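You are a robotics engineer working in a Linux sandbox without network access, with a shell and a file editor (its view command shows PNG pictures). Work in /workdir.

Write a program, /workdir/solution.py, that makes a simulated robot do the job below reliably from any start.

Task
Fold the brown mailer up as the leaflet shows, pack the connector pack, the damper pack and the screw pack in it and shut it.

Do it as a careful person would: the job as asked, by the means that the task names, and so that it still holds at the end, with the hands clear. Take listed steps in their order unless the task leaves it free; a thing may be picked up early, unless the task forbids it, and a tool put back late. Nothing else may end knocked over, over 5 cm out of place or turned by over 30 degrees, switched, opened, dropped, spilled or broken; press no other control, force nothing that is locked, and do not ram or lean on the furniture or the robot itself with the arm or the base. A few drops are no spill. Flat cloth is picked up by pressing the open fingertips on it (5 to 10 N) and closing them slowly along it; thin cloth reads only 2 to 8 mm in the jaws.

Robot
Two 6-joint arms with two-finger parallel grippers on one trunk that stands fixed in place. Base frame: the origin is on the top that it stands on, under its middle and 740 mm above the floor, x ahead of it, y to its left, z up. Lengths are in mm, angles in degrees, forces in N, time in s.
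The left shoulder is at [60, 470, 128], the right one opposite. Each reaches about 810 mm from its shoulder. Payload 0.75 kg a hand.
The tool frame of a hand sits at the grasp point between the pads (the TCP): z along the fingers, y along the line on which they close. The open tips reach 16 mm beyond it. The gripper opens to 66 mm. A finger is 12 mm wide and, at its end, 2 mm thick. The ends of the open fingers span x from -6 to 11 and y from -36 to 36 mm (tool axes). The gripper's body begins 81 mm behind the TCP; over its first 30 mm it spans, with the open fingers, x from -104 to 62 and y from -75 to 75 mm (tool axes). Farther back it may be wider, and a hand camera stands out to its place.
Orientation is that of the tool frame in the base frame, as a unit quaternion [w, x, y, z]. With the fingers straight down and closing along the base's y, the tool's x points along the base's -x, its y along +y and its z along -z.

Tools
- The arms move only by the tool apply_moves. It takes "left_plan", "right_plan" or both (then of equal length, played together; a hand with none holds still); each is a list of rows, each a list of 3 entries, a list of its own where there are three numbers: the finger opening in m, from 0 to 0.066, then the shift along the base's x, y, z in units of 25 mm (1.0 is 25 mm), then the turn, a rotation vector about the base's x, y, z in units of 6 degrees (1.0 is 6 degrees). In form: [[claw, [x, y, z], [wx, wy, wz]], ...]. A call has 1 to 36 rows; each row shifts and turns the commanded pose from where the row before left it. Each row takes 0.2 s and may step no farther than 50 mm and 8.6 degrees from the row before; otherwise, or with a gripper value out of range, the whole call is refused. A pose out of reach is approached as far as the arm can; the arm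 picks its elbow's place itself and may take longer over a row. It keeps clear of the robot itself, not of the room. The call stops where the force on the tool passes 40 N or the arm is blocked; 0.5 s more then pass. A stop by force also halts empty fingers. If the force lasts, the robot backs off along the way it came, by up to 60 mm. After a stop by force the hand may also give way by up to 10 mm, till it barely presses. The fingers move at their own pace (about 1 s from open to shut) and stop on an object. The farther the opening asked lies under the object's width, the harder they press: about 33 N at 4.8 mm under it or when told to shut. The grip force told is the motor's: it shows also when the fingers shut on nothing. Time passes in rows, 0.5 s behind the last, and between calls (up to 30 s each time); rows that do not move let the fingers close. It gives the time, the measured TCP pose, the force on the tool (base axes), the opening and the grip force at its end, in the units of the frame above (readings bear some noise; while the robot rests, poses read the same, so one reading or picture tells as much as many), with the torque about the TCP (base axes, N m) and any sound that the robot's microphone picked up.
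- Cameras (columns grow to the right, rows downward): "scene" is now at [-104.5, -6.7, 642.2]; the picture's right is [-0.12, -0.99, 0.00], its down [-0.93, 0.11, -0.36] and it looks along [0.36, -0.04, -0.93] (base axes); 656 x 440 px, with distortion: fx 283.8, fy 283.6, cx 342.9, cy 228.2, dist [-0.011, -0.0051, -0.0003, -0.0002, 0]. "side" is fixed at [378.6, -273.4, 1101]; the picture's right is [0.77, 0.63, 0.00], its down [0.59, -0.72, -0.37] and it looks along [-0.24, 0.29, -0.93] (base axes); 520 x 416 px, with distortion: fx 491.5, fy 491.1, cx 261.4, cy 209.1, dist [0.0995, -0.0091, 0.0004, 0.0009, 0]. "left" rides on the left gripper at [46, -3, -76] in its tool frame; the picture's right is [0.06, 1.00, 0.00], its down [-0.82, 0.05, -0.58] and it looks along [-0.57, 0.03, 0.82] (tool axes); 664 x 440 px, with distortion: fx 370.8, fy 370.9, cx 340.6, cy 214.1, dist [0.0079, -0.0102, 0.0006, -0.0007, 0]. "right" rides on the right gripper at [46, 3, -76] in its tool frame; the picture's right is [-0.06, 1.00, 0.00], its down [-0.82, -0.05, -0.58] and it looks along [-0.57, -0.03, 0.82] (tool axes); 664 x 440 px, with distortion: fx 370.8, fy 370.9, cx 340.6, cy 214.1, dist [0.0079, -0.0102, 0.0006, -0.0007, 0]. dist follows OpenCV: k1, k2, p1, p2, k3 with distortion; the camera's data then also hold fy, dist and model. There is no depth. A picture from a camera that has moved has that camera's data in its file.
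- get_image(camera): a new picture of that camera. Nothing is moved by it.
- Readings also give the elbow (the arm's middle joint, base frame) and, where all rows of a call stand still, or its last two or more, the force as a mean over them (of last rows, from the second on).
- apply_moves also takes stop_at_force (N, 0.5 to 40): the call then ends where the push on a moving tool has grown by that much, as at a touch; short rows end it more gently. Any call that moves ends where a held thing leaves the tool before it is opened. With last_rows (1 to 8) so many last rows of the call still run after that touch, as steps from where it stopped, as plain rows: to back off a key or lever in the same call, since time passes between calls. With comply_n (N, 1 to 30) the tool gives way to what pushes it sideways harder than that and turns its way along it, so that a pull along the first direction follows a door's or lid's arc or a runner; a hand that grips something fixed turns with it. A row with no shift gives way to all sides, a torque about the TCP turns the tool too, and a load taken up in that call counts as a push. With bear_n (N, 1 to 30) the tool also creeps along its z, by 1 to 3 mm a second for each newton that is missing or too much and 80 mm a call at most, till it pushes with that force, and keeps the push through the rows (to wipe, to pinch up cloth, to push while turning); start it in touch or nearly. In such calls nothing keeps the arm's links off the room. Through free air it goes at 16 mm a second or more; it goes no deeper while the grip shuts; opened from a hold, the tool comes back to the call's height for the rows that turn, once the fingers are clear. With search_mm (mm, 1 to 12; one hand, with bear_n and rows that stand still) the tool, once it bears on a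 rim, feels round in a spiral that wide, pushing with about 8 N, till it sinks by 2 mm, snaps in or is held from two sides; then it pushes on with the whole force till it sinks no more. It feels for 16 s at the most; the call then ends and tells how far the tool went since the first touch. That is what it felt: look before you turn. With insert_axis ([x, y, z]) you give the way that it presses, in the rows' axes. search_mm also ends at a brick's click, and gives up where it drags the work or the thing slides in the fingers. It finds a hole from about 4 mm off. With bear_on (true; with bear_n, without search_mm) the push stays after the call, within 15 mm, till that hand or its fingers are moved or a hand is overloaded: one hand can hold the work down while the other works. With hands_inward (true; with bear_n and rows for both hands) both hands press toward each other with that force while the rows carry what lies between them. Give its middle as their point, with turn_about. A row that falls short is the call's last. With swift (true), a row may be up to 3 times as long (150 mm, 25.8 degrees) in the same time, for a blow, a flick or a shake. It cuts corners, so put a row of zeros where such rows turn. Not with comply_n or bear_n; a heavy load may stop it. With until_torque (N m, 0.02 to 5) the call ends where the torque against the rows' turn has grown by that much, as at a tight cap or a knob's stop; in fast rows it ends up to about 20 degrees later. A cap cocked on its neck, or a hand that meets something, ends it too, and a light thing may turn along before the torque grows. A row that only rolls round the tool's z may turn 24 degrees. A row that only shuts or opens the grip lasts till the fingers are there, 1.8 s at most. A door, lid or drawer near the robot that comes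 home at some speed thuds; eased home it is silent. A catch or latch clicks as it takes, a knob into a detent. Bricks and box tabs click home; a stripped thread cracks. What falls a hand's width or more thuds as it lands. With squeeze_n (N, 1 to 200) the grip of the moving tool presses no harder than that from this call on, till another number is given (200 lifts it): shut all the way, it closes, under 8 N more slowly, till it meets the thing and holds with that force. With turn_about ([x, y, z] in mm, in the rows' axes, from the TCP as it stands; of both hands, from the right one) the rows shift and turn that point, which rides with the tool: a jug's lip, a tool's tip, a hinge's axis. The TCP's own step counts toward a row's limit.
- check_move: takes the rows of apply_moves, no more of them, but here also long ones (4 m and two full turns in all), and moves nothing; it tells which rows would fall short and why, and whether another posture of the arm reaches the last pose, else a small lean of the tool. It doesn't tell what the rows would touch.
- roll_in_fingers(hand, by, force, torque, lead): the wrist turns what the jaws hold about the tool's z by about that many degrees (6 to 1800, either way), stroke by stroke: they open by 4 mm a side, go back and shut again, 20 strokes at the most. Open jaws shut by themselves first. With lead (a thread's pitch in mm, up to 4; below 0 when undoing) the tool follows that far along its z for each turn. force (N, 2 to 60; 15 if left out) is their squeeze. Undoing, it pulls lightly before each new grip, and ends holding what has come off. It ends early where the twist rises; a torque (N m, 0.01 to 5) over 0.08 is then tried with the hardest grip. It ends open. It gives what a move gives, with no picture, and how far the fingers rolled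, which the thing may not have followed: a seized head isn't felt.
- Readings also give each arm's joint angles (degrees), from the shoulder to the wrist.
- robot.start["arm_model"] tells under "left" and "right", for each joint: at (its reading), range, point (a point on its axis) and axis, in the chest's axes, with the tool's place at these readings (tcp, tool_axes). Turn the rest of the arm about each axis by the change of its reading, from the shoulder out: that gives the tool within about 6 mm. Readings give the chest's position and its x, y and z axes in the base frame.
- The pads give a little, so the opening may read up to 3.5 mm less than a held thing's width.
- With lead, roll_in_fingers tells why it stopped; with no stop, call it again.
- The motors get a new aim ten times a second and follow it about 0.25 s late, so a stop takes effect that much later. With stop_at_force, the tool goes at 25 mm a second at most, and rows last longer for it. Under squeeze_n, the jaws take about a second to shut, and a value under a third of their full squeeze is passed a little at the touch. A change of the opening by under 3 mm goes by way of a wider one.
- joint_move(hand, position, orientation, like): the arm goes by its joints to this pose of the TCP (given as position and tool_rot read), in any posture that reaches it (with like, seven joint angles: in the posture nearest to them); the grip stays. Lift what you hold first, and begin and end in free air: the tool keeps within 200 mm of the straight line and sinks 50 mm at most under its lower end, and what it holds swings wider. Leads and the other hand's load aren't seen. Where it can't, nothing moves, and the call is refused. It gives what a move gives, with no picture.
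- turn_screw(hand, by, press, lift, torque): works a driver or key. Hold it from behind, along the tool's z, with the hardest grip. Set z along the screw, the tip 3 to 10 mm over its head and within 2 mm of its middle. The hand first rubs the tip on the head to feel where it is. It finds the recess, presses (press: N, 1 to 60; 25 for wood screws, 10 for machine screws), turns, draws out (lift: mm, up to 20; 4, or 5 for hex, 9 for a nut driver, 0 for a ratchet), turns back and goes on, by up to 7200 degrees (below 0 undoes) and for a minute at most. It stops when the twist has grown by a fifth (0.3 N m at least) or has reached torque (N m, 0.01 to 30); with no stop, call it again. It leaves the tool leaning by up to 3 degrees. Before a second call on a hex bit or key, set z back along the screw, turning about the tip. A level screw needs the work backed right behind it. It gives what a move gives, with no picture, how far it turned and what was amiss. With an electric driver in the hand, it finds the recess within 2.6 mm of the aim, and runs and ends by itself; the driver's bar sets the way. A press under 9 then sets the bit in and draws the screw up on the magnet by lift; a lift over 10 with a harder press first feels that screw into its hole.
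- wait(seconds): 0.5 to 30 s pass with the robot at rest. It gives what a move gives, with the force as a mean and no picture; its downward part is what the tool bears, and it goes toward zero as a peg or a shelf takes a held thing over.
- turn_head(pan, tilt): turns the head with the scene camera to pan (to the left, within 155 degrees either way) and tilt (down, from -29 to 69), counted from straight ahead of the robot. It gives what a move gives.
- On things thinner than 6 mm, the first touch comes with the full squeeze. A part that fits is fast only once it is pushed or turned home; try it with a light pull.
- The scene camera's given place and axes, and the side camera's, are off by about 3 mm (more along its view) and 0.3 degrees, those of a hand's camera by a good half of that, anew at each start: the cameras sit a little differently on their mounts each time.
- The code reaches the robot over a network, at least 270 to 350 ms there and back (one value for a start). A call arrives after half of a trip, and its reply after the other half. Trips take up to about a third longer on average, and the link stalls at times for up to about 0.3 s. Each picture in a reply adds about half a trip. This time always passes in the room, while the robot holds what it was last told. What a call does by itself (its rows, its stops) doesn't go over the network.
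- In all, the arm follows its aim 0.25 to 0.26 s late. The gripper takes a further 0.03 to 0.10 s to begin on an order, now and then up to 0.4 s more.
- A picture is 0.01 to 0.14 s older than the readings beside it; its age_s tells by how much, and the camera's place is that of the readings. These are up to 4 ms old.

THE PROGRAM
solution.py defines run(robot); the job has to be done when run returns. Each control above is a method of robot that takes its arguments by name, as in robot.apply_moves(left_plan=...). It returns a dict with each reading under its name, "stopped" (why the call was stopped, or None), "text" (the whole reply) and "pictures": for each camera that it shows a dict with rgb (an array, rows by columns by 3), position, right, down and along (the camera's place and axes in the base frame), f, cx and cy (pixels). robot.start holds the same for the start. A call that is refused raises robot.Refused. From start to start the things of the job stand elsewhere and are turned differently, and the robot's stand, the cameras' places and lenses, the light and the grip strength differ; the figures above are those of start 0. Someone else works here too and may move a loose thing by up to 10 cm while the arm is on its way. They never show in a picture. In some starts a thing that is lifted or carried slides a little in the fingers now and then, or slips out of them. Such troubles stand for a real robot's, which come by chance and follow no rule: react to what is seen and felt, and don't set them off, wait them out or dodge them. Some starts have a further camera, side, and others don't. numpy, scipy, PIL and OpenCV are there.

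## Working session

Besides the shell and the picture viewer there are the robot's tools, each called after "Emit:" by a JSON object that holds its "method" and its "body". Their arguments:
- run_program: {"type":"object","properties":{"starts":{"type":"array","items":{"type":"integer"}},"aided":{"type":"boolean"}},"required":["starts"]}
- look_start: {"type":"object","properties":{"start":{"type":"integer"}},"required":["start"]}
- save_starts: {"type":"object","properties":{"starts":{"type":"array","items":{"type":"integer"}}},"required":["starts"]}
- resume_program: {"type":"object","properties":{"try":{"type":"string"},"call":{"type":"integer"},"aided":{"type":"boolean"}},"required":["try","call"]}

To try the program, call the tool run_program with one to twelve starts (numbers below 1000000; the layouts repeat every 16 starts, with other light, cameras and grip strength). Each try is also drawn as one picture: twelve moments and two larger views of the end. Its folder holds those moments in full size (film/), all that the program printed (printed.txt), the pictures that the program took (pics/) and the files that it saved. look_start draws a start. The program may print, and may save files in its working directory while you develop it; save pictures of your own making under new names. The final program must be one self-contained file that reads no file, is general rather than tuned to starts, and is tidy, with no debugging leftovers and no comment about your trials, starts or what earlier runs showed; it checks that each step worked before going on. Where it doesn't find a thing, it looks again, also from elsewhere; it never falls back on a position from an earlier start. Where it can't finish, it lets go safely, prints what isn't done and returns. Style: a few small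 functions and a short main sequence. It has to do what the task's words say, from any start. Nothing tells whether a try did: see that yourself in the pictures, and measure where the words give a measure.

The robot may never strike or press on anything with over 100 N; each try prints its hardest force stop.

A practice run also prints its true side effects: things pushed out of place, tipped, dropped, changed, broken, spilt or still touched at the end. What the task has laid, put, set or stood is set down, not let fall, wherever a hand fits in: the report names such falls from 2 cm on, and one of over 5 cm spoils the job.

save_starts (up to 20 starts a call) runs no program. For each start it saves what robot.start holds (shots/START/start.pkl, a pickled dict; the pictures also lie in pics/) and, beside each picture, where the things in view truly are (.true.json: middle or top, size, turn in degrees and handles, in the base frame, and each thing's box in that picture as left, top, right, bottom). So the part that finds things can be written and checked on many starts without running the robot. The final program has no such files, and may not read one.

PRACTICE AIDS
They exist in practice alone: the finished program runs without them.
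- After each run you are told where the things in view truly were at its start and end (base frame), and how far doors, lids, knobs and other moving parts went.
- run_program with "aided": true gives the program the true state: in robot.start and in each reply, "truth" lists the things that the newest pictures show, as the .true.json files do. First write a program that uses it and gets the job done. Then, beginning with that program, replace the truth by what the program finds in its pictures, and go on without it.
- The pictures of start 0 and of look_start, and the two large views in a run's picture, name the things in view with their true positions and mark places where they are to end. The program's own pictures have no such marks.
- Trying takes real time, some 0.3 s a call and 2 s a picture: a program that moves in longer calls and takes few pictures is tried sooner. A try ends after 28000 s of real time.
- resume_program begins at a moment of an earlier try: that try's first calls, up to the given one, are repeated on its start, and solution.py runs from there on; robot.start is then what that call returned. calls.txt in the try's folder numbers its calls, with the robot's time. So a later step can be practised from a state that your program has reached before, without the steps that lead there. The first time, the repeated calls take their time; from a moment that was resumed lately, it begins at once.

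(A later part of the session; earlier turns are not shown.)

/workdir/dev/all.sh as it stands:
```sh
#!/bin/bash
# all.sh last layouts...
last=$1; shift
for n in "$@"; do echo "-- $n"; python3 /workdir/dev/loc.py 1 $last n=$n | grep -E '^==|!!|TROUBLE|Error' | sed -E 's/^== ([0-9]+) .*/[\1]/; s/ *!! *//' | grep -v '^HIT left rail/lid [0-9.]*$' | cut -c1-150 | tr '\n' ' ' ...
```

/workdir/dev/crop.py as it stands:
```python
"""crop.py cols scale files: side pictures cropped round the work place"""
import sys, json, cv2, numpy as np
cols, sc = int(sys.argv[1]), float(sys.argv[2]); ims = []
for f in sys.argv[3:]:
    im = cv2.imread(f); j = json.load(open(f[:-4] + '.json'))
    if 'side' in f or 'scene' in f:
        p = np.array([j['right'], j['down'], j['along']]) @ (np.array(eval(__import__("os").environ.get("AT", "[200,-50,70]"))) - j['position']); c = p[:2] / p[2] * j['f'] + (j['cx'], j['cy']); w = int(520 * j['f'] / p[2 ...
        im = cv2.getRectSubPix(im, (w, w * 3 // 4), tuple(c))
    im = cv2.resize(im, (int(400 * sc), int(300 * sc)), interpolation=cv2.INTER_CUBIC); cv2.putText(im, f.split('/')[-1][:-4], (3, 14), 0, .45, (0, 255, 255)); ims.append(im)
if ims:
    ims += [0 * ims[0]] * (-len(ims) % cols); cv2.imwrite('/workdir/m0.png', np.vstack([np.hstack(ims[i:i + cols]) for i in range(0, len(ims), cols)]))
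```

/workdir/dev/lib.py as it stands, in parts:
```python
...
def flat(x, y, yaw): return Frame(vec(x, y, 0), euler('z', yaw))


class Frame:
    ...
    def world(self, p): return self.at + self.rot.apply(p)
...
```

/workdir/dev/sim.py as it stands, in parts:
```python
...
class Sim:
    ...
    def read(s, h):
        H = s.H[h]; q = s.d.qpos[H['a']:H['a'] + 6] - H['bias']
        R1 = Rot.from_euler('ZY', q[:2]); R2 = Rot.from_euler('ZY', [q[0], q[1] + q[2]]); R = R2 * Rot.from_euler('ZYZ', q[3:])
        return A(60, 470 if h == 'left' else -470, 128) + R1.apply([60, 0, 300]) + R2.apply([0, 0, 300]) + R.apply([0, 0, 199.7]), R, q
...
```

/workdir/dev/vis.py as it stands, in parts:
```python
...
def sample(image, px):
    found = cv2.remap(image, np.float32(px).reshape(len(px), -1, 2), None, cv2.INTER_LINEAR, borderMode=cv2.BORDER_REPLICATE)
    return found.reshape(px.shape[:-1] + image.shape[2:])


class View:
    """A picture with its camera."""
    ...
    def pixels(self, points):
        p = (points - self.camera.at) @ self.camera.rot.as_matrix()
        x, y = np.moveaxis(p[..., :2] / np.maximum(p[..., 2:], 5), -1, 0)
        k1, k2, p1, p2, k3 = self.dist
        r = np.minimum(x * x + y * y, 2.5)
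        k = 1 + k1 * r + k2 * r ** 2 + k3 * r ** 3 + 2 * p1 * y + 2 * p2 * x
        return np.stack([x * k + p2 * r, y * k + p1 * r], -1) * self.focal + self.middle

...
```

View /workdir/m0.png

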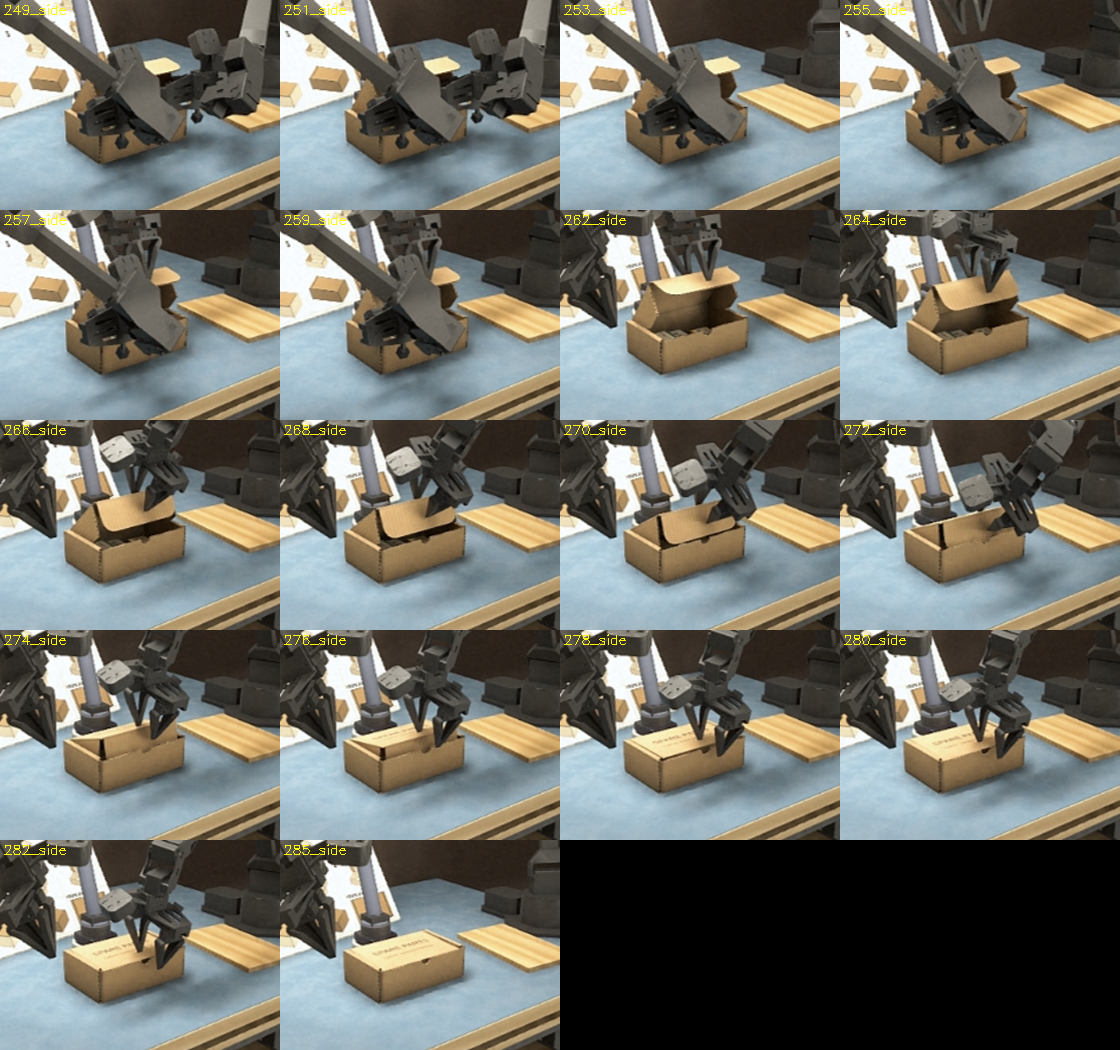

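```bash
cd /workdir/dev; cp steps.py steps3.py; (./all.sh 16 2 10 14 15 > /tmp/all1.txt 2>&1 &) ; for r in 026 029 030; do echo "#### $r"; cat ../runs/$r*/log.txt | grep -v '^  # ' | cut -c1-170; done
```

```text
#### 026
== 3 raise_back_wall call 36 fw=49 box=291,-206,2/-18/0
  see 0 [ 291.7 -205.9  -18. ] err [ 0.7  0.1 -0. ] fw 61(49) bw 0(-0) lid -2(nan) q 0.88
70 r(100 -82 73) e(1 -2 0) r0 F(-2 -1 0) g40 | 
74 r(62 -59 34) e(1 1 2) r1 F(0 1 4) g2 | fw=85 box=291,-204,2/-18/0
78 r(61 -59 34) e(1 4 1) r1 F(4 -1 7) g2 | fw=87 box=297,-149,2/-89/0
82 r(66 -58 33) e(0 3 1) r0 F(-2 2 1) g2 | fw=78 box=296,-149,2/-90/0
86 r(91 -3 149) e(0 0 -1) r0 F(0 0 1) g0 | fw=67
  see 1 [ 297.3 -148.4  -90.2] err [ 1.3  0.6 -0.2] fw 65(67) q 0.93
90 r(18 12 16) e(1 1 -3) r1 F(-2 2 -1) g0 l(-282 68 -20) e(0 0 0) r0 F(-1 -2 2) g0 | 
92 r(17 13 3) e(-3 4 9) r1 F(9 -5 20) g0 | box=298,-146,1/-91/0
97 l(-75 16 56) e(-3 7 8) r1 F(-7 -3 6) g0 | bw=77 box=299,-145,1/-90/0
99 l(-39 15 44) e(-5 8 -3) r1 F(-5 -2 -1) g0 | bw=116
100 l(-35 17 41) e(-8 12 2) r1 F(-15 -6 7) g0 | bw=123 lid=-13 box=302,-148,1/-92/0
101 l(-27 17 37) e(-8 13 4) r2 F(-19 -6 7) g0 | bw=133 lid=-32 box=303,-148,1/-92/0
102 l(-26 16 35) e(-8 14 7) r1 F(-21 -7 10) g0 | Lbe=-3 Rbe=-3 bw=137 lid=-38 box=305,-149,1/-92/0
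105 l(-81 0 44) e(-1 0 -6) r1 F(3 2 -2) g0 | Lbe=-1 Rbe=-1 bw=71 lid=-15
110 r(87 9 123) e(0 1 -2) r0 F(-1 1 -2) g0 l(-409 -23 168) e(0 1 -2) r0 F(2 3 0) g0 | bw=67 box=303,-149,2/-93/0
== 4 take call 54 bw=67 fw=67 lid=-15 box=303,-149,2/-93/0
  see 2 [ 304.4 -152.4  -93.3] err [ 1.4 -3.4 -0.3] fw 69(67) bw 66(67) lid -15(-15) q 0.88
114 r(92 -78 78) e(1 2 1) r0 F(-2 1 0) g40 | 
118 r(61 -54 32) e(0 2 0) r0 F(2 -1 1) g2 | fw=87 box=303,-152,2/-94/0
119 r(61 -56 33) e(0 1 -1) r0 F(2 -1 0) g2 | box=303,-152,2/-93/0
123 r(61 -55 32) e(5 3 -1) r1 F(2 0 1) g2 | bw=89 lid=-13 box=81,-77,2/-43/0
124 r(60 -55 32) e(2 4 4) r1 F(6 -5 20) g2 | bw=92 fw=89 box=79,-75,2/-42/0
== 5 front_ear call 61 bw=92 fw=89 lid=-13 box=79,-75,2/-42/0
  see 3 [ 80.6 -76.1 -41.9] err [ 1.6 -1.1  0.1] bw 96(92) lid -13(-13) q 0.92
129 l(96 130 30) e(0 -3 6) r0 F(3 0 1) g0 | 
133 l(21 102 20) e(2 4 -4) r1 F(3 0 -2) g0 | Lfe=83
135 l(41 54 23) e(-3 0 -1) r1 F(-7 4 0) g0 | Lfe=172 box=79,-74,2/-42/0
141 l(-59 396 170) e(1 0 0) r0 F(3 1 1) g0 | Lfe=91
== 6 back_ear call 67 Lfe=91 bw=93 fw=88 lid=-13 box=79,-74,2/-42/0
142 r(61 -56 32) e(3 2 -1) r1 F(0 2 -3) g2 | box=78,-76,2/-42/0
145 r(60 -56 33) e(1 -1 0) r0 F(-1 -3 2) g2 | bw=67 box=273,-64,2/-23/0
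146 r(61 -55 32) e(1 2 5) r1 F(-1 -5 14) g2 | box=274,-61,2/-23/0
  see 4 [274.6 -62.2 -23.1] err [ 0.6 -1.2 -0.1] bw 68(66) lid -17(-14) q 0.94
150 l(-93 132 24) e(0 0 0) r0 F(-1 1 2) g0 | 
154 l(-17 97 25) e(0 1 1) r0 F(-4 2 2) g0 | Lbe=88 bw=71 box=275,-61,2/-23/0
156 l(-39 57 25) e(2 3 1) r0 F(-3 2 1) g0 | Lbe=146 bw=54
161 l(-101 306 169) e(1 0 -1) r0 F(2 0 0) g0 | Lbe=77
== 7 lift call 77 Lbe=77 Lfe=91 bw=55 fw=87 lid=-14 box=275,-61,2/-23/0
165 l(26 202 -21) e(0 -1 4) r1 F(1 0 0) g0 | 
169 l(12 92 103) e(2 3 -4) r1 F(-1 2 0) g0 | Lbe=90 Liw=5 Low=90 Lwt=6
173 l(-101 305 170) e(1 0 0) r0 F(3 -1 2) g0 | Lbe=77 Liw=1 Low=44
174 r(60 -55 33) e(2 1 0) r1 F(0 0 0) g2 | box=274,-63,2/-23/0
179 r(61 -54 32) e(6 4 -1) r2 F(5 -1 1) g2 | Lbe=83 bw=87 box=82,-76,2/-44/0
180 r(59 -55 31) e(3 5 4) r2 F(8 -5 22) g2 | Lbe=85 bw=89 fw=90 box=82,-74,2/-43/0
== 8 roll call 85 Lbe=85 Lfe=91 Low=44 Lwt=6 bw=89 fw=91 lid=-13 box=82,-74,2/-43/0
  see 5 [ 83.2 -74.1 -42.9] err [ 1.2 -0.1  0.1] bw 83(90) lid -4(-13) Low 41(44) q 0.94
184 l(26 228 50) e(0 0 0) r0 F(1 0 1) g0 | Low=40 Lwt=1
187 l(12 105 103) e(0 2 -3) r1 F(2 1 -2) g0 | Lbe=89 Low=85 Lwt=3 box=81,-74,2/-43/0
190 l(15 100 78) e(3 5 2) r0 F(-3 4 2) g58 | Liw=13 Low=90 Lwt=18 bw=91
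192 l(14 85 59) e(2 0 5) r1 F(-2 0 2) g57 | Lwt=64
194 l(14 86 51) e(2 1 5) r1 F(-2 1 1) g50 | Liw=11 Low=86 Lwt=89
195 l(13 86 46) e(2 -2 7) r1 F(-2 0 4) g42 | Liw=34 Lwt=85
197 l(13 87 38) e(1 -3 5) r1 F(-1 0 1) g31 | Liw=45 Low=89 Lwt=97 box=81,-73,2/-43/0
198 l(12 90 36) e(0 -7 6) r1 F(-1 -2 6) g18 | Liw=63 fw=89
200 l(12 90 36) e(0 -7 6) r1 F(-1 -1 5) g18 | 
205 l(-68 394 169) e(-1 1 -1) r0 F(3 0 0) g0 | Lfe=89
206 r(60 -56 31) e(4 2 -1) r2 F(1 1 -2) g2 | box=80,-75,2/-43/0
209 r(61 -55 33) e(1 -2 0) r1 F(-4 -1 0) g2 | Lbe=77 Liw=34 Low=50 bw=68 fw=87 box=244,-11,2/12/1
210 r(61 -54 32) e(3 1 6) r1 F(-2 -2 11) g2 | bw=66 box=246,-9,2/12/0
214 r(16 -256 168) e(1 -1 -2) r0 F(2 1 0) g0 | Lwt=55 box=241,-11,2/10/0
== end call 104 Lbe=77 Lfe=89 Liw=34 Low=50 Lwt=55 bw=66 fw=87 lid=-13 box=241,-11,2/10/0
#### 029
== 4 earsleft call 54 bw=67 fw=67 lid=-15 box=303,-149,2/-93/0
  see 0 [ 304.6 -152.3  -93.3] err [ 1.6 -3.3 -0.3] fw 69(67) bw 66(67) lid -15(-15) q 0.89
114 r(92 -77 78) e(1 2 1) r0 F(-2 0 0) g40 | 
118 r(61 -55 32) e(0 2 0) r1 F(1 0 1) g2 | fw=87 box=304,-151,2/-93/0
119 r(61 -55 33) e(0 1 -1) r0 F(1 -1 0) g2 | bw=65 box=302,-151,2/-93/1
123 r(60 -55 33) e(2 0 0) r1 F(0 -2 0) g2 | box=242,-73,2/-26/0
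124 r(60 -55 32) e(2 3 4) r1 F(0 -3 14) g2 | box=242,-71,2/-25/0
  see 1 [241.8 -71.3 -25.2] err [-0.2 -0.3 -0.2] bw 66(64) lid -18(-15) q 0.94
128 l(95 128 30) e(0 -2 6) r1 F(1 -1 1) g0 | box=242,-70,2/-25/0
132 l(20 100 20) e(2 4 -4) r1 F(4 0 -2) g0 | Lfe=84
134 l(41 53 24) e(-1 -1 0) r0 F(-5 2 1) g0 | Lfe=163
140 l(-86 324 170) e(1 0 0) r0 F(3 -1 0) g0 | Lfe=86
143 l(-95 131 23) e(-1 1 -1) r0 F(-1 1 2) g0 | box=243,-70,2/-25/0
146 l(-17 97 24) e(0 1 0) r0 F(-3 1 1) g0 | Lbe=89 bw=72
149 l(-39 56 25) e(3 3 1) r0 F(-3 2 1) g0 | Lbe=147 bw=55
154 l(-86 323 170) e(1 0 0) r0 F(3 0 2) g0 | Lbe=78
== 5 raise_sideleft call 72 Lbe=78 Lfe=86 bw=56 fw=87 lid=-15 box=243,-70,2/-25/0
155 r(61 -54 33) e(2 2 0) r1 F(0 2 -1) g2 | box=242,-72,2/-26/0
157 r(61 -55 32) e(0 1 -1) r0 F(-1 -3 2) g2 | box=277,-61,2/-24/0
158 r(61 -55 32) e(1 3 5) r1 F(0 -4 15) g2 | box=280,-59,2/-25/0
  see 2 [280.1 -59.9 -24.6] err [ 0.1 -0.9  0.4] bw 57(56) lid -15(-15) q 0.94
163 l(25 203 -21) e(1 -1 4) r1 F(1 0 -1) g0 | 
166 l(11 93 103) e(1 3 -3) r1 F(-1 1 -2) g0 | Lbe=89 Lfe=90 Liw=5 Low=89 Lwt=6
== 6 square_at_pole call 80 Lbe=89 Lfe=90 Liw=5 Low=89 Lwt=6 bw=56 fw=87 lid=-15 box=280,-59,2/-25/0
171 l(-117 298 170) e(0 1 0) r0 F(3 0 1) g0 | Lbe=78 Lfe=86 Low=43
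172 r(61 -55 32) e(2 2 -1) r0 F(0 0 -1) g2 | box=280,-60,2/-25/0
176 r(61 -55 31) e(6 4 -2) r2 F(5 -1 2) g2 | Lbe=83 bw=88 lid=-13 box=82,-75,2/-44/0
178 r(59 -54 31) e(3 5 4) r1 F(5 -6 23) g2 | Lbe=85 fw=90
  see 3 [ 83.  -74.6 -43.4] err [ 1.  -0.6  0.6] bw 82(89) lid -2(-13) Low 38(43) q 0.91
182 l(27 228 52) e(0 0 2) r0 F(1 0 1) g0 | Liw=1 Low=39 Lwt=1 bw=90 box=82,-74,2/-43/0
185 l(13 105 104) e(0 2 -3) r1 F(0 1 -2) g0 | Lbe=89 Lfe=89 Low=85 Lwt=3 box=81,-74,2/-43/0
== 7 roll_sideleft call 88 Lbe=89 Lfe=89 Liw=2 Low=85 Lwt=3 bw=90 fw=90 lid=-13 box=81,-74,2/-43/0
188 l(14 82 55) e(2 0 6) r1 F(-2 1 2) g56 | Liw=12 Low=88 Lwt=72
191 l(12 81 22) e(-1 -3 5) r1 F(-4 1 1) g40 | Liw=47 Low=90 Lwt=99
192 l(11 84 15) e(-1 -4 3) r1 F(2 -2 2) g32 | Liw=58
194 l(11 88 15) e(-1 -9 8) r1 F(4 -5 6) g21 | Liw=82 Lwt=85
196 l(12 94 16) e(-1 -3 8) r1 F(0 -1 9) g8 | Liw=109 Lwt=71
199 l(7 94 77) e(-1 2 -4) r1 F(4 -4 0) g0 | Liw=102 Lwt=77 box=82,-73,2/-43/1
   !! heard: click, click
200 l(8 92 67) e(0 -1 5) r0 F(0 1 7) g0 | Liw=98 Lwt=82 box=81,-73,2/-43/0
202 l(8 92 67) e(0 -1 11) r1 F(-2 2 18) g0 | Liw=92 Lwt=88
203 l(7 91 67) e(0 -1 13) r1 F(-5 3 18) g0 | Liw=89 Lwt=91 box=82,-73,2/-43/0
205 l(-67 394 171) e(0 1 1) r0 F(3 1 0) g0 | box=81,-73,2/-43/0
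== 8 hand_over call 99 Lbe=90 Lfe=90 Liw=89 Low=90 Lwt=91 bw=91 fw=89 lid=-13 box=81,-73,2/-43/0
207 r(60 -55 31) e(4 3 -1) r2 F(2 2 -2) g2 | box=80,-75,2/-43/0
210 r(60 -54 32) e(1 -1 0) r1 F(-2 -2 2) g2 | box=235,-30,2/12/1
211 r(60 -54 31) e(3 1 6) r1 F(-1 -3 11) g2 | box=237,-28,2/12/0
215 r(13 -240 167) e(0 0 -3) r0 F(2 1 0) g0 | 
== 9 earsright call 104 Lbe=90 Lfe=90 Liw=89 Low=90 Lwt=91 bw=91 fw=88 lid=-13 box=237,-28,2/12/0
  see 4 [238.3 -27.3  11.9] err [ 1.3  0.7 -0.1] fw 91(88) bw 93(91) lid -17(-13) q 0.96
218 l(59 82 84) e(0 1 2) r0 F(0 0 1) g40 | 
222 l(60 56 35) e(-1 0 3) r0 F(0 3 1) g2 | box=237,-26,2/12/0
223 l(60 55 36) e(-1 0 0) r0 F(0 -1 -1) g2 | box=237,-25,3/12/1
225 l(60 56 38) e(0 1 2) r0 F(0 3 0) g2 | fw=86 box=239,-68,3/25/2
226 l(60 56 35) e(0 -1 5) r0 F(0 1 6) g2 | box=240,-69,2/25/0
227 l(60 56 35) e(0 -2 7) r1 F(0 3 10) g2 | box=241,-70,2/25/0
  see 5 [242.8 -72.9  24.7] err [ 1.8 -2.9 -0.3] bw 92(91) lid -15(-13) q 0.92
231 r(95 -134 25) e(0 1 1) r0 F(1 1 0) g0 | box=241,-71,2/25/0
234 r(25 -104 21) e(2 -3 -3) r1 F(3 -1 0) g0 | Rfe=81 box=238,-70,2/23/0
237 r(40 -60 20) e(-1 -2 -4) r1 F(-2 -2 -2) g0 | Rfe=162 box=242,-71,2/25/0
241 r(-26 -196 169) e(2 0 -1) r1 F(2 1 0) g0 | Rfe=86
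244 r(-95 -134 22) e(0 -1 -2) r0 F(-1 0 1) g0 | 
248 r(-17 -101 22) e(0 -2 -2) r1 F(-3 -2 1) g0 | Rbe=86
250 r(-39 -58 24) e(3 -1 0) r0 F(-2 -1 1) g0 | Rbe=162
255 r(-26 -196 168) e(2 0 -2) r1 F(2 0 1) g0 | 
== 10 raise_sideright call 123 Lbe=90 Lfe=90 Liw=89 Low=90 Lwt=91 Rbe=162 Rfe=86 bw=91 fw=87 lid=-13 box=242,-71,2/25/0
256 l(60 56 36) e(-1 -1 0) r0 F(0 -1 -1) g2 | box=240,-70,2/26/0
258 l(60 56 38) e(-1 2 2) r0 F(-1 3 0) g2 | box=276,-54,3/25/1
259 l(60 56 35) e(0 -1 5) r1 F(1 2 9) g2 | box=278,-56,2/25/0
  see 6 [280.2 -58.5  24.8] err [ 2.2 -2.5 -0.2] bw 92(91) lid -16(-13) q 0.89
263 r(25 -207 -30) e(0 2 -5) r1 F(2 -1 -3) g0 | 
267 r(11 -95 103) e(0 -1 -3) r1 F(1 0 -2) g0 | Rbe=90 Rfe=89 Riw=6 Row=88 Rwt=6
== 11 roll_sideright call 131 Lbe=90 Lfe=90 Liw=89 Low=90 Lwt=90 Rbe=90 Rfe=89 Riw=6 Row=89 Rwt=6 bw=91 fw=87 lid=-13 box=278,-56,2/25/0
271 r(13 -84 52) e(3 0 2) r0 F(-3 -1 4) g56 | Riw=12 Rwt=75
273 r(11 -83 19) e(1 3 2) r1 F(-3 0 3) g40 | Riw=50 Rwt=99
275 r(11 -87 13) e(1 3 1) r0 F(0 0 2) g35 | Riw=59
276 r(11 -89 13) e(0 10 5) r1 F(2 3 10) g22 | Riw=82 Rwt=85
278 r(12 -95 12) e(1 4 4) r1 F(-1 1 6) g8 | Riw=109 Rwt=71 box=278,-57,2/25/0
281 r(8 -95 77) e(1 0 -4) r1 F(4 2 0) g0 | Riw=102 Rwt=77 box=278,-58,4/25/1
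   !! heard: click, click
283 r(7 -95 67) e(1 0 5) r0 F(-3 -1 16) g0 | Riw=99 Rwt=81 box=278,-57,2/25/0
284 r(7 -95 67) e(1 0 8) r0 F(-5 -3 18) g0 | 
286 r(-64 -193 169) e(2 0 -1) r0 F(2 0 2) g0 | 
== 12 bend_tuck call 141 Lbe=90 Lfe=90 Liw=89 Low=90 Lwt=90 Rbe=90 Rfe=90 Riw=98 Row=90 Rwt=81 bw=91 fw=87 lid=-14 box=278,-57,2/25/0
287 l(61 56 36) e(-1 0 0) r0 F(-1 0 -2) g2 | box=277,-56,2/26/1
289 l(60 56 35) e(-1 0 0) r0 F(0 -3 0) g2 | box=267,-8,2/26/0
290 l(60 57 35) e(-1 -1 5) r0 F(-1 2 7) g2 | box=268,-9,2/26/0
291 l(60 56 34) e(0 -2 7) r1 F(-2 3 11) g2 | box=269,-9,2/26/0
  see 7 [270.1 -10.2  25.9] err [ 1.1 -1.2 -0.1] lid -15(-14) q 0.92
296 r(-99 -95 220) e(0 0 -2) r0 F(0 1 1) g60 | box=269,-10,2/26/0
300 r(-93 -61 201) e(2 0 -2) r0 F(-1 -1 2) g2 | 
305 r(-55 -61 169) e(3 0 5) r1 F(1 1 6) g2 | lid=-11 tf=118
308 r(-65 -61 194) e(1 0 -1) r1 F(3 0 2) g2 | lid=-13 tf=59
313 r(-81 -238 169) e(1 1 -1) r0 F(2 0 0) g0 | 
== 13 stand_at_pole call 153 Lbe=90 Lfe=90 Liw=89 Low=90 Lwt=90 Rbe=90 Rfe=90 Riw=98 Row=90 Rwt=82 bw=90 fw=87 lid=-13 tf=59 box=269,-10,2/26/0
314 l(60 56 36) e(0 0 0) r0 F(-1 0 -2) g2 | box=268,-8,2/26/0
317 l(61 55 35) e(0 -1 0) r1 F(0 -3 -1) g2 | box=119,-3,2/1/0
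318 l(60 57 34) e(-1 -2 5) r0 F(-1 4 14) g2 | box=119,-4,2/0/0
323 l(180 263 171) e(-1 -1 1) r0 F(0 0 -2) g0 | 
== 14 pack call 158 Lbe=90 Lfe=90 Liw=89 Low=90 Lwt=90 Rbe=90 Rfe=90 Riw=98 Row=90 Rwt=82 bw=90 fw=87 lid=-13 tf=59 box=119,-4,2/0/0
  see 8 [117.4  -5.4   0.1] err [-1.6 -1.4  0.1] lid -11(-13) q 0.93
326 l(11 289 62) e(0 1 0) r1 F(0 -1 2) g66 | 
   !! stops so far: 1, the hardest at 48 N | stopped in row 4 (left hand): the force on the tool passed its limit at 48 N (the readings are from after the stop); the comm
328 l(12 287 44) e(1 -1 12) r3 F(-2 0 6) g64 | 
TROUBLE a move was cut short
== end call 162 Lbe=90 Lfe=90 Liw=89 Low=90 Lwt=90 Rbe=90 Rfe=90 Riw=98 Row=90 Rwt=82 bw=90 fw=87 lid=-13 tf=59 box=119,-4,2/0/0
#### 030
== 14 pack call 158 Lbe=90 Lfe=90 Liw=89 Low=90 Lwt=90 Rbe=90 Rfe=90 Riw=98 Row=90 Rwt=82 bw=90 fw=87 lid=-13 tf=59 box=119,-4,2/0/0
  see 0 [117.4  -5.3   0.1] err [-1.6 -1.3  0.1] lid -11(-13) q 0.92
326 l(11 289 131) e(0 1 -1) r0 F(0 0 1) g66 | 
{'name': 'connector pack', 'centre': [130.0, 284.0, 28.0], 'size': [70.0, 52.0, 32.0], 'yaw': 84.0, 'tilt': 0, 'foot_top_z': [12.0, 44.0]}
328 l(11 289 77) e(0 1 0) r0 F(0 0 2) g66 | 
{'name': 'connector pack', 'centre': [157.0, 270.0, 28.0], 'size': [70.0, 52.0, 32.0], 'yaw': 83.0, 'tilt': 0, 'foot_top_z': [12.0, 44.0]}
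330 l(38 275 61) e(0 1 -1) r0 F(0 2 0) g66 | 
{'name': 'connector pack', 'centre': [157.0, 270.0, 28.0], 'size': [70.0, 52.0, 32.0], 'yaw': 83.0, 'tilt': 0, 'foot_top_z': [12.0, 44.0]}
334 l(38 276 31) e(0 2 -1) r0 F(0 1 6) g50 | 
339 l(-9 -49 98) e(-4 0 -5) r1 F(1 -6 0) g50 | 
342 l(-8 -49 25) e(-2 -1 3) r0 F(0 0 1) g50 | 
350 l(175 271 170) e(0 0 0) r0 F(2 -1 0) g0 | box=121,-8,2/-1/0
{'name': 'connector pack', 'centre': [116.0, -51.0, 19.0], 'size': [70.0, 52.0, 32.0], 'yaw': 179.0, 'tilt': 0, 'foot_top_z': [3.0, 35.0]}
  see 1 [119.8  -9.5  -1.3] err [-1.2 -1.5 -0.3] lid -12(-13) q 0.93
353 l(83 287 122) e(0 0 0) r0 F(0 0 0) g66 | 
{'name': 'damper pack', 'centre': [209.0, 277.0, 23.0], 'size': [90.0, 28.0, 22.0], 'yaw': 89.0, 'tilt': 0, 'foot_top_z': [12.0, 34.0]}
355 l(82 288 67) e(-1 1 0) r1 F(1 0 1) g66 | 
{'name': 'damper pack', 'centre': [209.0, 277.0, 23.0], 'size': [90.0, 28.0, 22.0], 'yaw': 89.0, 'tilt': 0, 'foot_top_z': [12.0, 34.0]}
357 l(82 288 52) e(-1 2 0) r1 F(0 0 2) g66 | 
{'name': 'damper pack', 'centre': [209.0, 277.0, 23.0], 'size': [90.0, 28.0, 22.0], 'yaw': 89.0, 'tilt': 0, 'foot_top_z': [12.0, 34.0]}
362 l(81 289 20) e(-2 2 -2) r1 F(1 1 2) g26 | 
366 l(-8 4 89) e(-3 0 -4) r1 F(1 -6 0) g26 | 
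369 l(-7 4 22) e(-2 -2 9) r1 F(-1 4 10) g26 | box=121,-10,2/-1/0
377 l(173 272 170) e(-1 -1 0) r0 F(2 -1 0) g0 | 
{'name': 'damper pack', 'centre': [117.0, -4.0, 14.0], 'size': [90.0, 28.0, 22.0], 'yaw': 179.0, 'tilt': 0, 'foot_top_z': [3.0, 25.0]}
  see 2 [120.3 -11.9  -1.5] err [-0.7 -1.9 -0.5] lid -12(-13) q 0.93
381 l(-74 302 120) e(0 2 0) r1 F(0 1 0) g66 | 
{'name': 'screw pack', 'centre': [52.0, 291.0, 22.0], 'size': [60.0, 40.0, 20.0], 'yaw': 79.0, 'tilt': 0, 'foot_top_z': [12.0, 32.0]}
382 l(-74 300 66) e(0 1 1) r0 F(0 -1 1) g66 | 
{'name': 'screw pack', 'centre': [52.0, 291.0, 22.0], 'size': [60.0, 40.0, 20.0], 'yaw': 79.0, 'tilt': 0, 'foot_top_z': [12.0, 32.0]}
384 l(-74 301 50) e(0 1 0) r0 F(0 0 2) g66 | 
{'name': 'screw pack', 'centre': [52.0, 291.0, 22.0], 'size': [60.0, 40.0, 20.0], 'yaw': 79.0, 'tilt': 0, 'foot_top_z': [12.0, 32.0]}
389 l(-74 301 19) e(0 1 -1) r1 F(-1 -3 10) g39 | 
394 l(-6 47 87) e(-2 -1 -4) r1 F(1 -5 -1) g39 | 
396 l(-6 47 18) e(-1 -1 7) r1 F(1 5 15) g39 | 
404 l(173 269 171) e(-1 -1 1) r0 F(2 -1 1) g0 | box=122,-7,2/-1/0
{'name': 'screw pack', 'centre': [119.0, 40.0, 13.0], 'size': [60.0, 40.0, 20.0], 'yaw': 179.0, 'tilt': 0, 'foot_top_z': [3.0, 23.0]}
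== 15 wings_in call 194 Lbe=90 Lfe=90 Liw=89 Low=90 Lwt=90 Rbe=90 Rfe=90 Riw=98 Row=90 Rwt=82 bw=90 fw=87 lid=-13 tf=59 box=122,-7,2/-1/0
  see 3 [121.6  -8.6  -0.8] err [-0.4 -1.6  0.2] lid -12(-13) tf 51(59) q 0.95
   !! the left upper arm leant on something, up to 53 N | hardest press of base, trunk or arm so far: 45 N | stops so far: 1 | stopped in row 9 (left hand): the arm was b
407 l(14 221 178) e(94 69 23) r29 F(2 -2 1) g45 r(15 -215 179) e(94 -59 23) r28 F(0 -2 -2) g45 | 
TROUBLE a move was cut short
== end call 197 Lbe=90 Lfe=90 Liw=89 Low=90 Lwt=90 Rbe=90 Rfe=90 Riw=98 Row=90 Rwt=82 bw=90 fw=87 lid=-13 tf=59 box=122,-7,2/-1/0
```

```bash
cd /workdir/dev; sleep 200; cat /tmp/all1.txt
```

```text
-- 2
Traceback (most recent call last):
  File "/workdir/dev/loc.py", line 16, in <module>
    print('==', i, getattr(STEPS[i], '__name__', ''), state(True)); STEPS[i](arms, eyes); pickle.dump(arms, open('/tmp/st%d.pkl' % (i + 1), 'wb'))
                                                                    ~~~~~~~~^^^^^^^^^^^^
  File "<string>", line 657, in pack
  File "<string>", line 369, in look
  File "<string>", line 293, in __init__
TypeError: 'NoneType' object is not subscriptable
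[1] [2] [3] HIT right rail/lid 2.3 HIT right rail/lid 3.3 HIT right rail/lid 1.8 HIT right rail/lid 1.6, left lump/tuck flap 0.2 HIT left lump/tuck flap 0.1 [4] [5] [6] [7] sound: a click [8] [9] [10] [11] sound: a click [12] [13] [14] 
-- 10
[1] [2] [3] HIT right rail/lid 2.3 HIT right rail/lid 3.3 HIT right rail/lid 2.7 HIT right rail/lid 1.6, left lump/tuck flap 0.2 HIT left lump/tuck flap 0.1 [4] force on left [-13.6  23.5  52.2] | HIT left rail/damper pack 37.3 TROUBLE force on left [-13.6  23.5  52.2] == end Lfe=88 bw=56 fw=88 lid=-25 box=242,-69,1/-25/0 
-- 14
Traceback (most recent call last):
  File "/workdir/dev/loc.py", line 16, in <module>
    print('==', i, getattr(STEPS[i], '__name__', ''), state(True)); STEPS[i](arms, eyes); pickle.dump(arms, open('/tmp/st%d.pkl' % (i + 1), 'wb'))
                                                                    ~~~~~~~~^^^^^^^^^^^^
  File "<string>", line 657, in pack
  File "<string>", line 369, in look
  File "<string>", line 293, in __init__
TypeError: 'NoneType' object is not subscriptable
[1] [2] [3] HIT right rail/lid 2.5 HIT right rail/lid 3.3 HIT right rail/lid 2.7 HIT right rail/lid 1.6, left lump/tuck flap 0.5 HIT left lump/tuck flap 0.2 [4] [5] [6] [7] sound: a click [8] [9] HIT right cam/left lid wing 0.3 HIT right cam/left lid wing 0.4 [10] [11] sound: a click [12] [13] [14] 
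-- 15
Traceback (most recent call last):
  File "/workdir/dev/loc.py", line 16, in <module>
    print('==', i, getattr(STEPS[i], '__name__', ''), state(True)); STEPS[i](arms, eyes); pickle.dump(arms, open('/tmp/st%d.pkl' % (i + 1), 'wb'))
                                                                    ~~~~~~~~^^^^^^^^^^^^
  File "<string>", line 657, in pack
  File "<string>", line 369, in look
  File "<string>", line 293, in __init__
TypeError: 'NoneType' object is not subscriptable
[1] [2] joints {-1: array([ 14.7,  67.1,  38.2,  49.9, 118.4, -63.4])} [3] HIT right rail/lid 2.3 HIT right rail/lid 2.1 HIT right rail/lid 2.9 HIT right rail/lid 1.6, left lump/tuck flap 0.1 HIT left lump/tuck flap 0.2 [4] joints {-1: array([ 52.1,  -8.2, 144.2, -29.6,  13.1,  84. ])} [5] [6] [7] sound: a click [8] [9] [10] [11] sound: a click [12] [13] [14] 
```

```bash
cd /workdir; ls runs/030_start6/pics | tr '\n' ' '; python3 dev/crop.py 3 1.05 $(ls runs/030_start6/pics/*left*.png | grep -v /000_ | tail -9)
```

```text
197_scene.json 197_scene.png 199_left.json 199_left.png 201_left.json 201_left.png 203_left.json 203_left.png 208_side.json 208_side.png 210_scene.json 210_scene.png 212_left.json 212_left.png 214_left.json 214_left.png 216_left.json 216_left.png 221_side.json 221_side.png 223_scene.json 223_scene.png 225_left.json 225_left.png 227_left.json 227_left.png 229_left.json 229_left.png 233_side.json 233_side.png 236_scene.json 236_scene.png 238_side.json 238_side.png 
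```

View /workdir/m0.png

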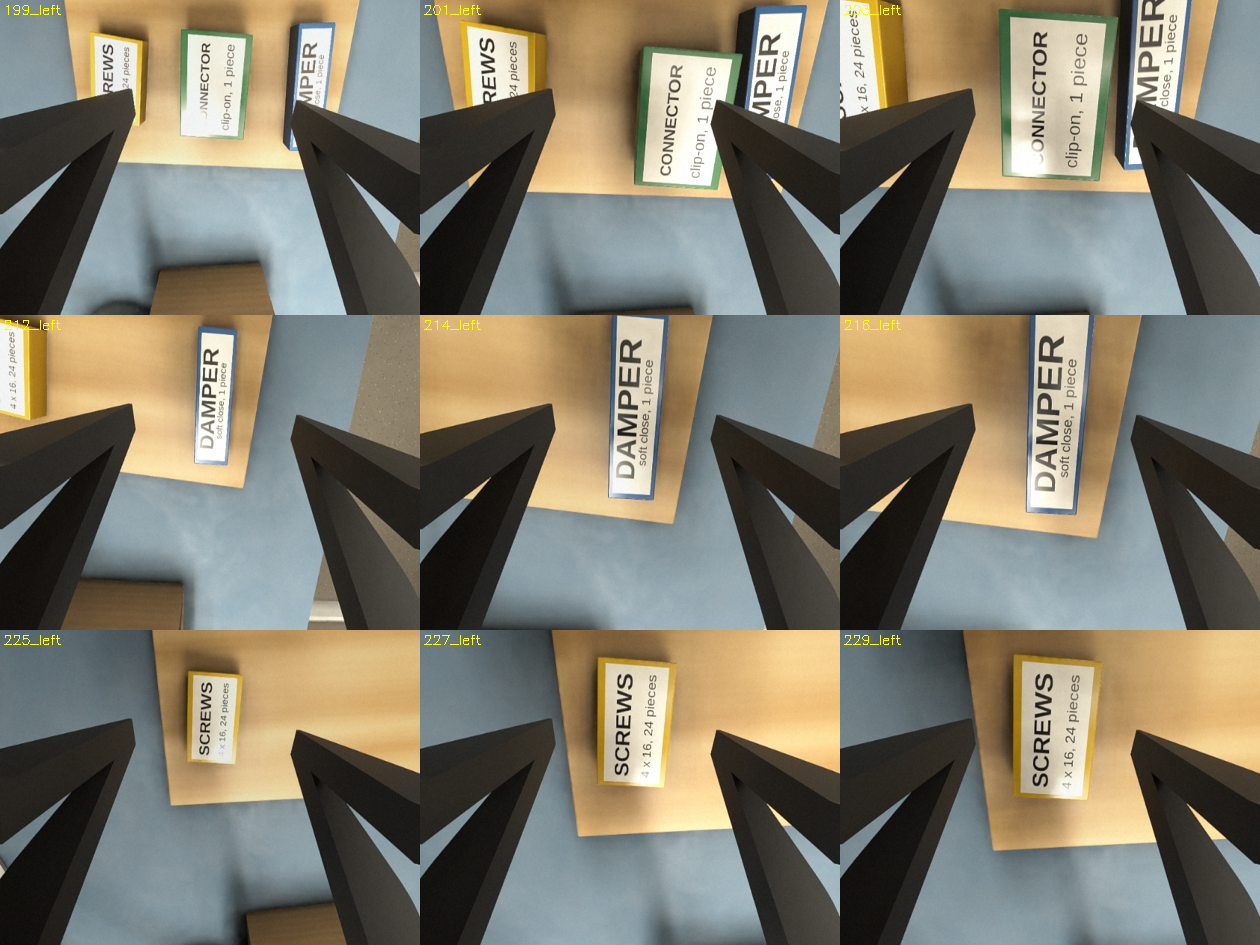

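```bash
cd /workdir/dev; ls ../shots/0 ../shots/0/pics; cat > /tmp/p0.py <<'EOF'
import sys, os, json, glob; os.chdir('/workdir/dev')
exec(''.join(open(n + '.py').read() for n in ('lib', 'dbg', 'vis', 'steps')))
def load(f):
    j = json.load(open(f[:-4] + '.json')); j['rgb'] = cv2.imread(f)[..., ::-1]; return View(j)
T = {'199': (130, 284, 44, 84), '212': (209, 277, 34, 89), '225': (52, 291, 32, 79)}
rows = []
for cam in ('left', 'scene'):
    ims = []
    for n, (x, y, z, yaw) in T.items():
        v = load('../runs/030_start6/pics/%s_%s.png' % (n if cam == 'left' else '197', cam))
        g = np.mgrid[-35:35:.25, -55:55:.25]; P = flat(x, y, yaw).world(np.stack([g[1], -g[0], g[0] * 0 + z], -1).reshape(-1, 3)).reshape(g[0].shape + (3,))
        im = sample(v.rgb, v.pixels(P)); ims.append(im)
        if cam == 'left': print(n, np.int32(np.median(im[:, 160:280], 1))[16:-16:8].tolist())
    rows.append(np.hstack(ims))
cv2.imwrite('/workdir/m0.png', np.vstack(rows)[..., ::-1])
EOF
python3 /tmp/p0.py; python3 - <<'EOF'
import json, glob
for i in range(16):
    T = {}
    for f in glob.glob('/workdir/shots/%d/pics/*true.json' % i):
        j = json.load(open(f)); j = j if isinstance(j, list) else j.get('things', j)
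        for t in j: T[t['name']] = t
    print(i, [(n[0], *map(int, t['centre'][:2]), int(t['yaw']), 'x'.join(str(int(s)) for s in t['size'])) for n, t in sorted(T.items()) if 'pack' in n])
EOF
```

```text
../shots/0:
pics
start.pkl

../shots/0/pics:
000_left.json
000_left.png
000_left.true.json
000_right.json
000_right.png
000_right.true.json
000_scene.json
000_scene.png
000_scene.true.json
000_side.json
000_side.png
000_side.true.json
199 [[198, 163, 122], [199, 165, 122], [198, 165, 121], [194, 163, 122], [187, 157, 119], [181, 154, 117], [124, 146, 101], [121, 163, 116], [145, 173, 136], [239, 242, 238], [241, 242, 238], [241, 242, 238], [241, 242, 235], [239, 239, 230], [178, 175, 165], [194, 191, 180], [184, 181, 172], [241, 239, 226], [241, 238, 222], [241, 238, 221], [241, 238, 221], [241, 238, 220], [241, 237, 220], [232, 230, 215], [215, 212, 198], [211, 208, 195], [241, 239, 225], [242, 241, 227], [242, 241, 228], [236, 240, 224], [105, 145, 100]]
212 [[226, 188, 136], [224, 187, 136], [222, 184, 133], [214, 178, 129], [211, 175, 129], [207, 173, 127], [202, 169, 125], [201, 169, 124], [195, 163, 122], [187, 158, 118], [179, 152, 114], [141, 131, 119], [108, 132, 161], [243, 244, 236], [169, 165, 155], [179, 176, 166], [170, 165, 154], [170, 167, 158], [215, 211, 195], [249, 247, 230], [243, 242, 227], [216, 213, 200], [228, 225, 212], [252, 250, 233], [174, 185, 193], [106, 118, 134], [136, 109, 76], [161, 128, 83], [174, 138, 88], [174, 139, 88], [177, 140, 88]]
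225 [[155, 123, 79], [149, 118, 75], [145, 114, 72], [138, 108, 69], [131, 102, 65], [124, 96, 61], [106, 82, 53], [89, 69, 44], [65, 49, 28], [157, 122, 27], [169, 131, 25], [201, 186, 152], [201, 191, 169], [201, 192, 170], [112, 106, 91], [175, 168, 151], [141, 134, 120], [140, 133, 119], [210, 201, 180], [218, 210, 189], [220, 214, 194], [223, 217, 199], [204, 200, 186], [186, 184, 173], [218, 216, 203], [228, 227, 214], [228, 228, 216], [221, 199, 134], [220, 182, 74], [192, 158, 85], [179, 146, 105]]
0 [('c', 107, 291, 103, '70x52x32'), ('d', 183, 309, 108, '90x28x22'), ('s', 30, 272, 98, '60x40x20')]
1 [('c', 141, 334, 86, '70x52x32'), ('d', 220, 330, 91, '90x28x22'), ('s', 62, 338, 81, '60x40x20')]
2 [('c', 116, 256, 106, '70x52x32'), ('d', 191, 279, 111, '90x28x22'), ('s', 40, 232, 101, '60x40x20')]
3 [('c', 126, 269, 99, '70x52x32'), ('d', 204, 282, 104, '90x28x22'), ('s', 48, 256, 94, '60x40x20')]
4 [('c', 136, 288, 95, '70x52x32'), ('d', 215, 297, 100, '90x28x22'), ('s', 58, 279, 90, '60x40x20')]
5 [('c', 135, 282, 85, '70x52x32'), ('d', 214, 277, 90, '90x28x22'), ('s', 56, 288, 80, '60x40x20')]
6 [('c', 130, 284, 84, '70x52x32'), ('d', 209, 277, 89, '90x28x22'), ('s', 52, 291, 79, '60x40x20')]
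7 [('c', 130, 287, 86, '70x52x32'), ('d', 209, 284, 91, '90x28x22'), ('s', 51, 291, 81, '60x40x20')]
8 [('c', 123, 302, 83, '70x52x32'), ('d', 201, 294, 88, '90x28x22'), ('s', 44, 310, 78, '60x40x20')]
9 [('c', 141, 306, 81, '70x52x32'), ('d', 219, 295, 86, '90x28x22'), ('s', 63, 317, 76, '60x40x20')]
10 [('c', 158, 262, 86, '70x52x32'), ('d', 236, 257, 91, '90x28x22'), ('s', 79, 267, 81, '60x40x20')]
11 [('c', 100, 315, 89, '70x52x32'), ('d', 179, 315, 94, '90x28x22'), ('s', 21, 314, 84, '60x40x20')]
12 [('c', 119, 284, 121, '70x52x32'), ('d', 186, 326, 126, '90x28x22'), ('s', 53, 242, 116, '60x40x20')]
13 [('c', 148, 281, 108, '70x52x32'), ('d', 223, 308, 113, '90x28x22'), ('s', 74, 255, 103, '60x40x20')]
14 [('c', 124, 289, 119, '70x52x32'), ('d', 192, 328, 124, '90x28x22'), ('s', 55, 249, 114, '60x40x20')]
15 [('c', 207, 286, 98, '70x52x32'), ('d', 285, 298, 103, '90x28x22'), ('s', 129, 273, 93, '60x40x20')][ WARN:0@1.172] global loadsave.cpp:1063 imwrite_ Unsupported depth image for selected encoder is fallbacked to CV_8U.
```

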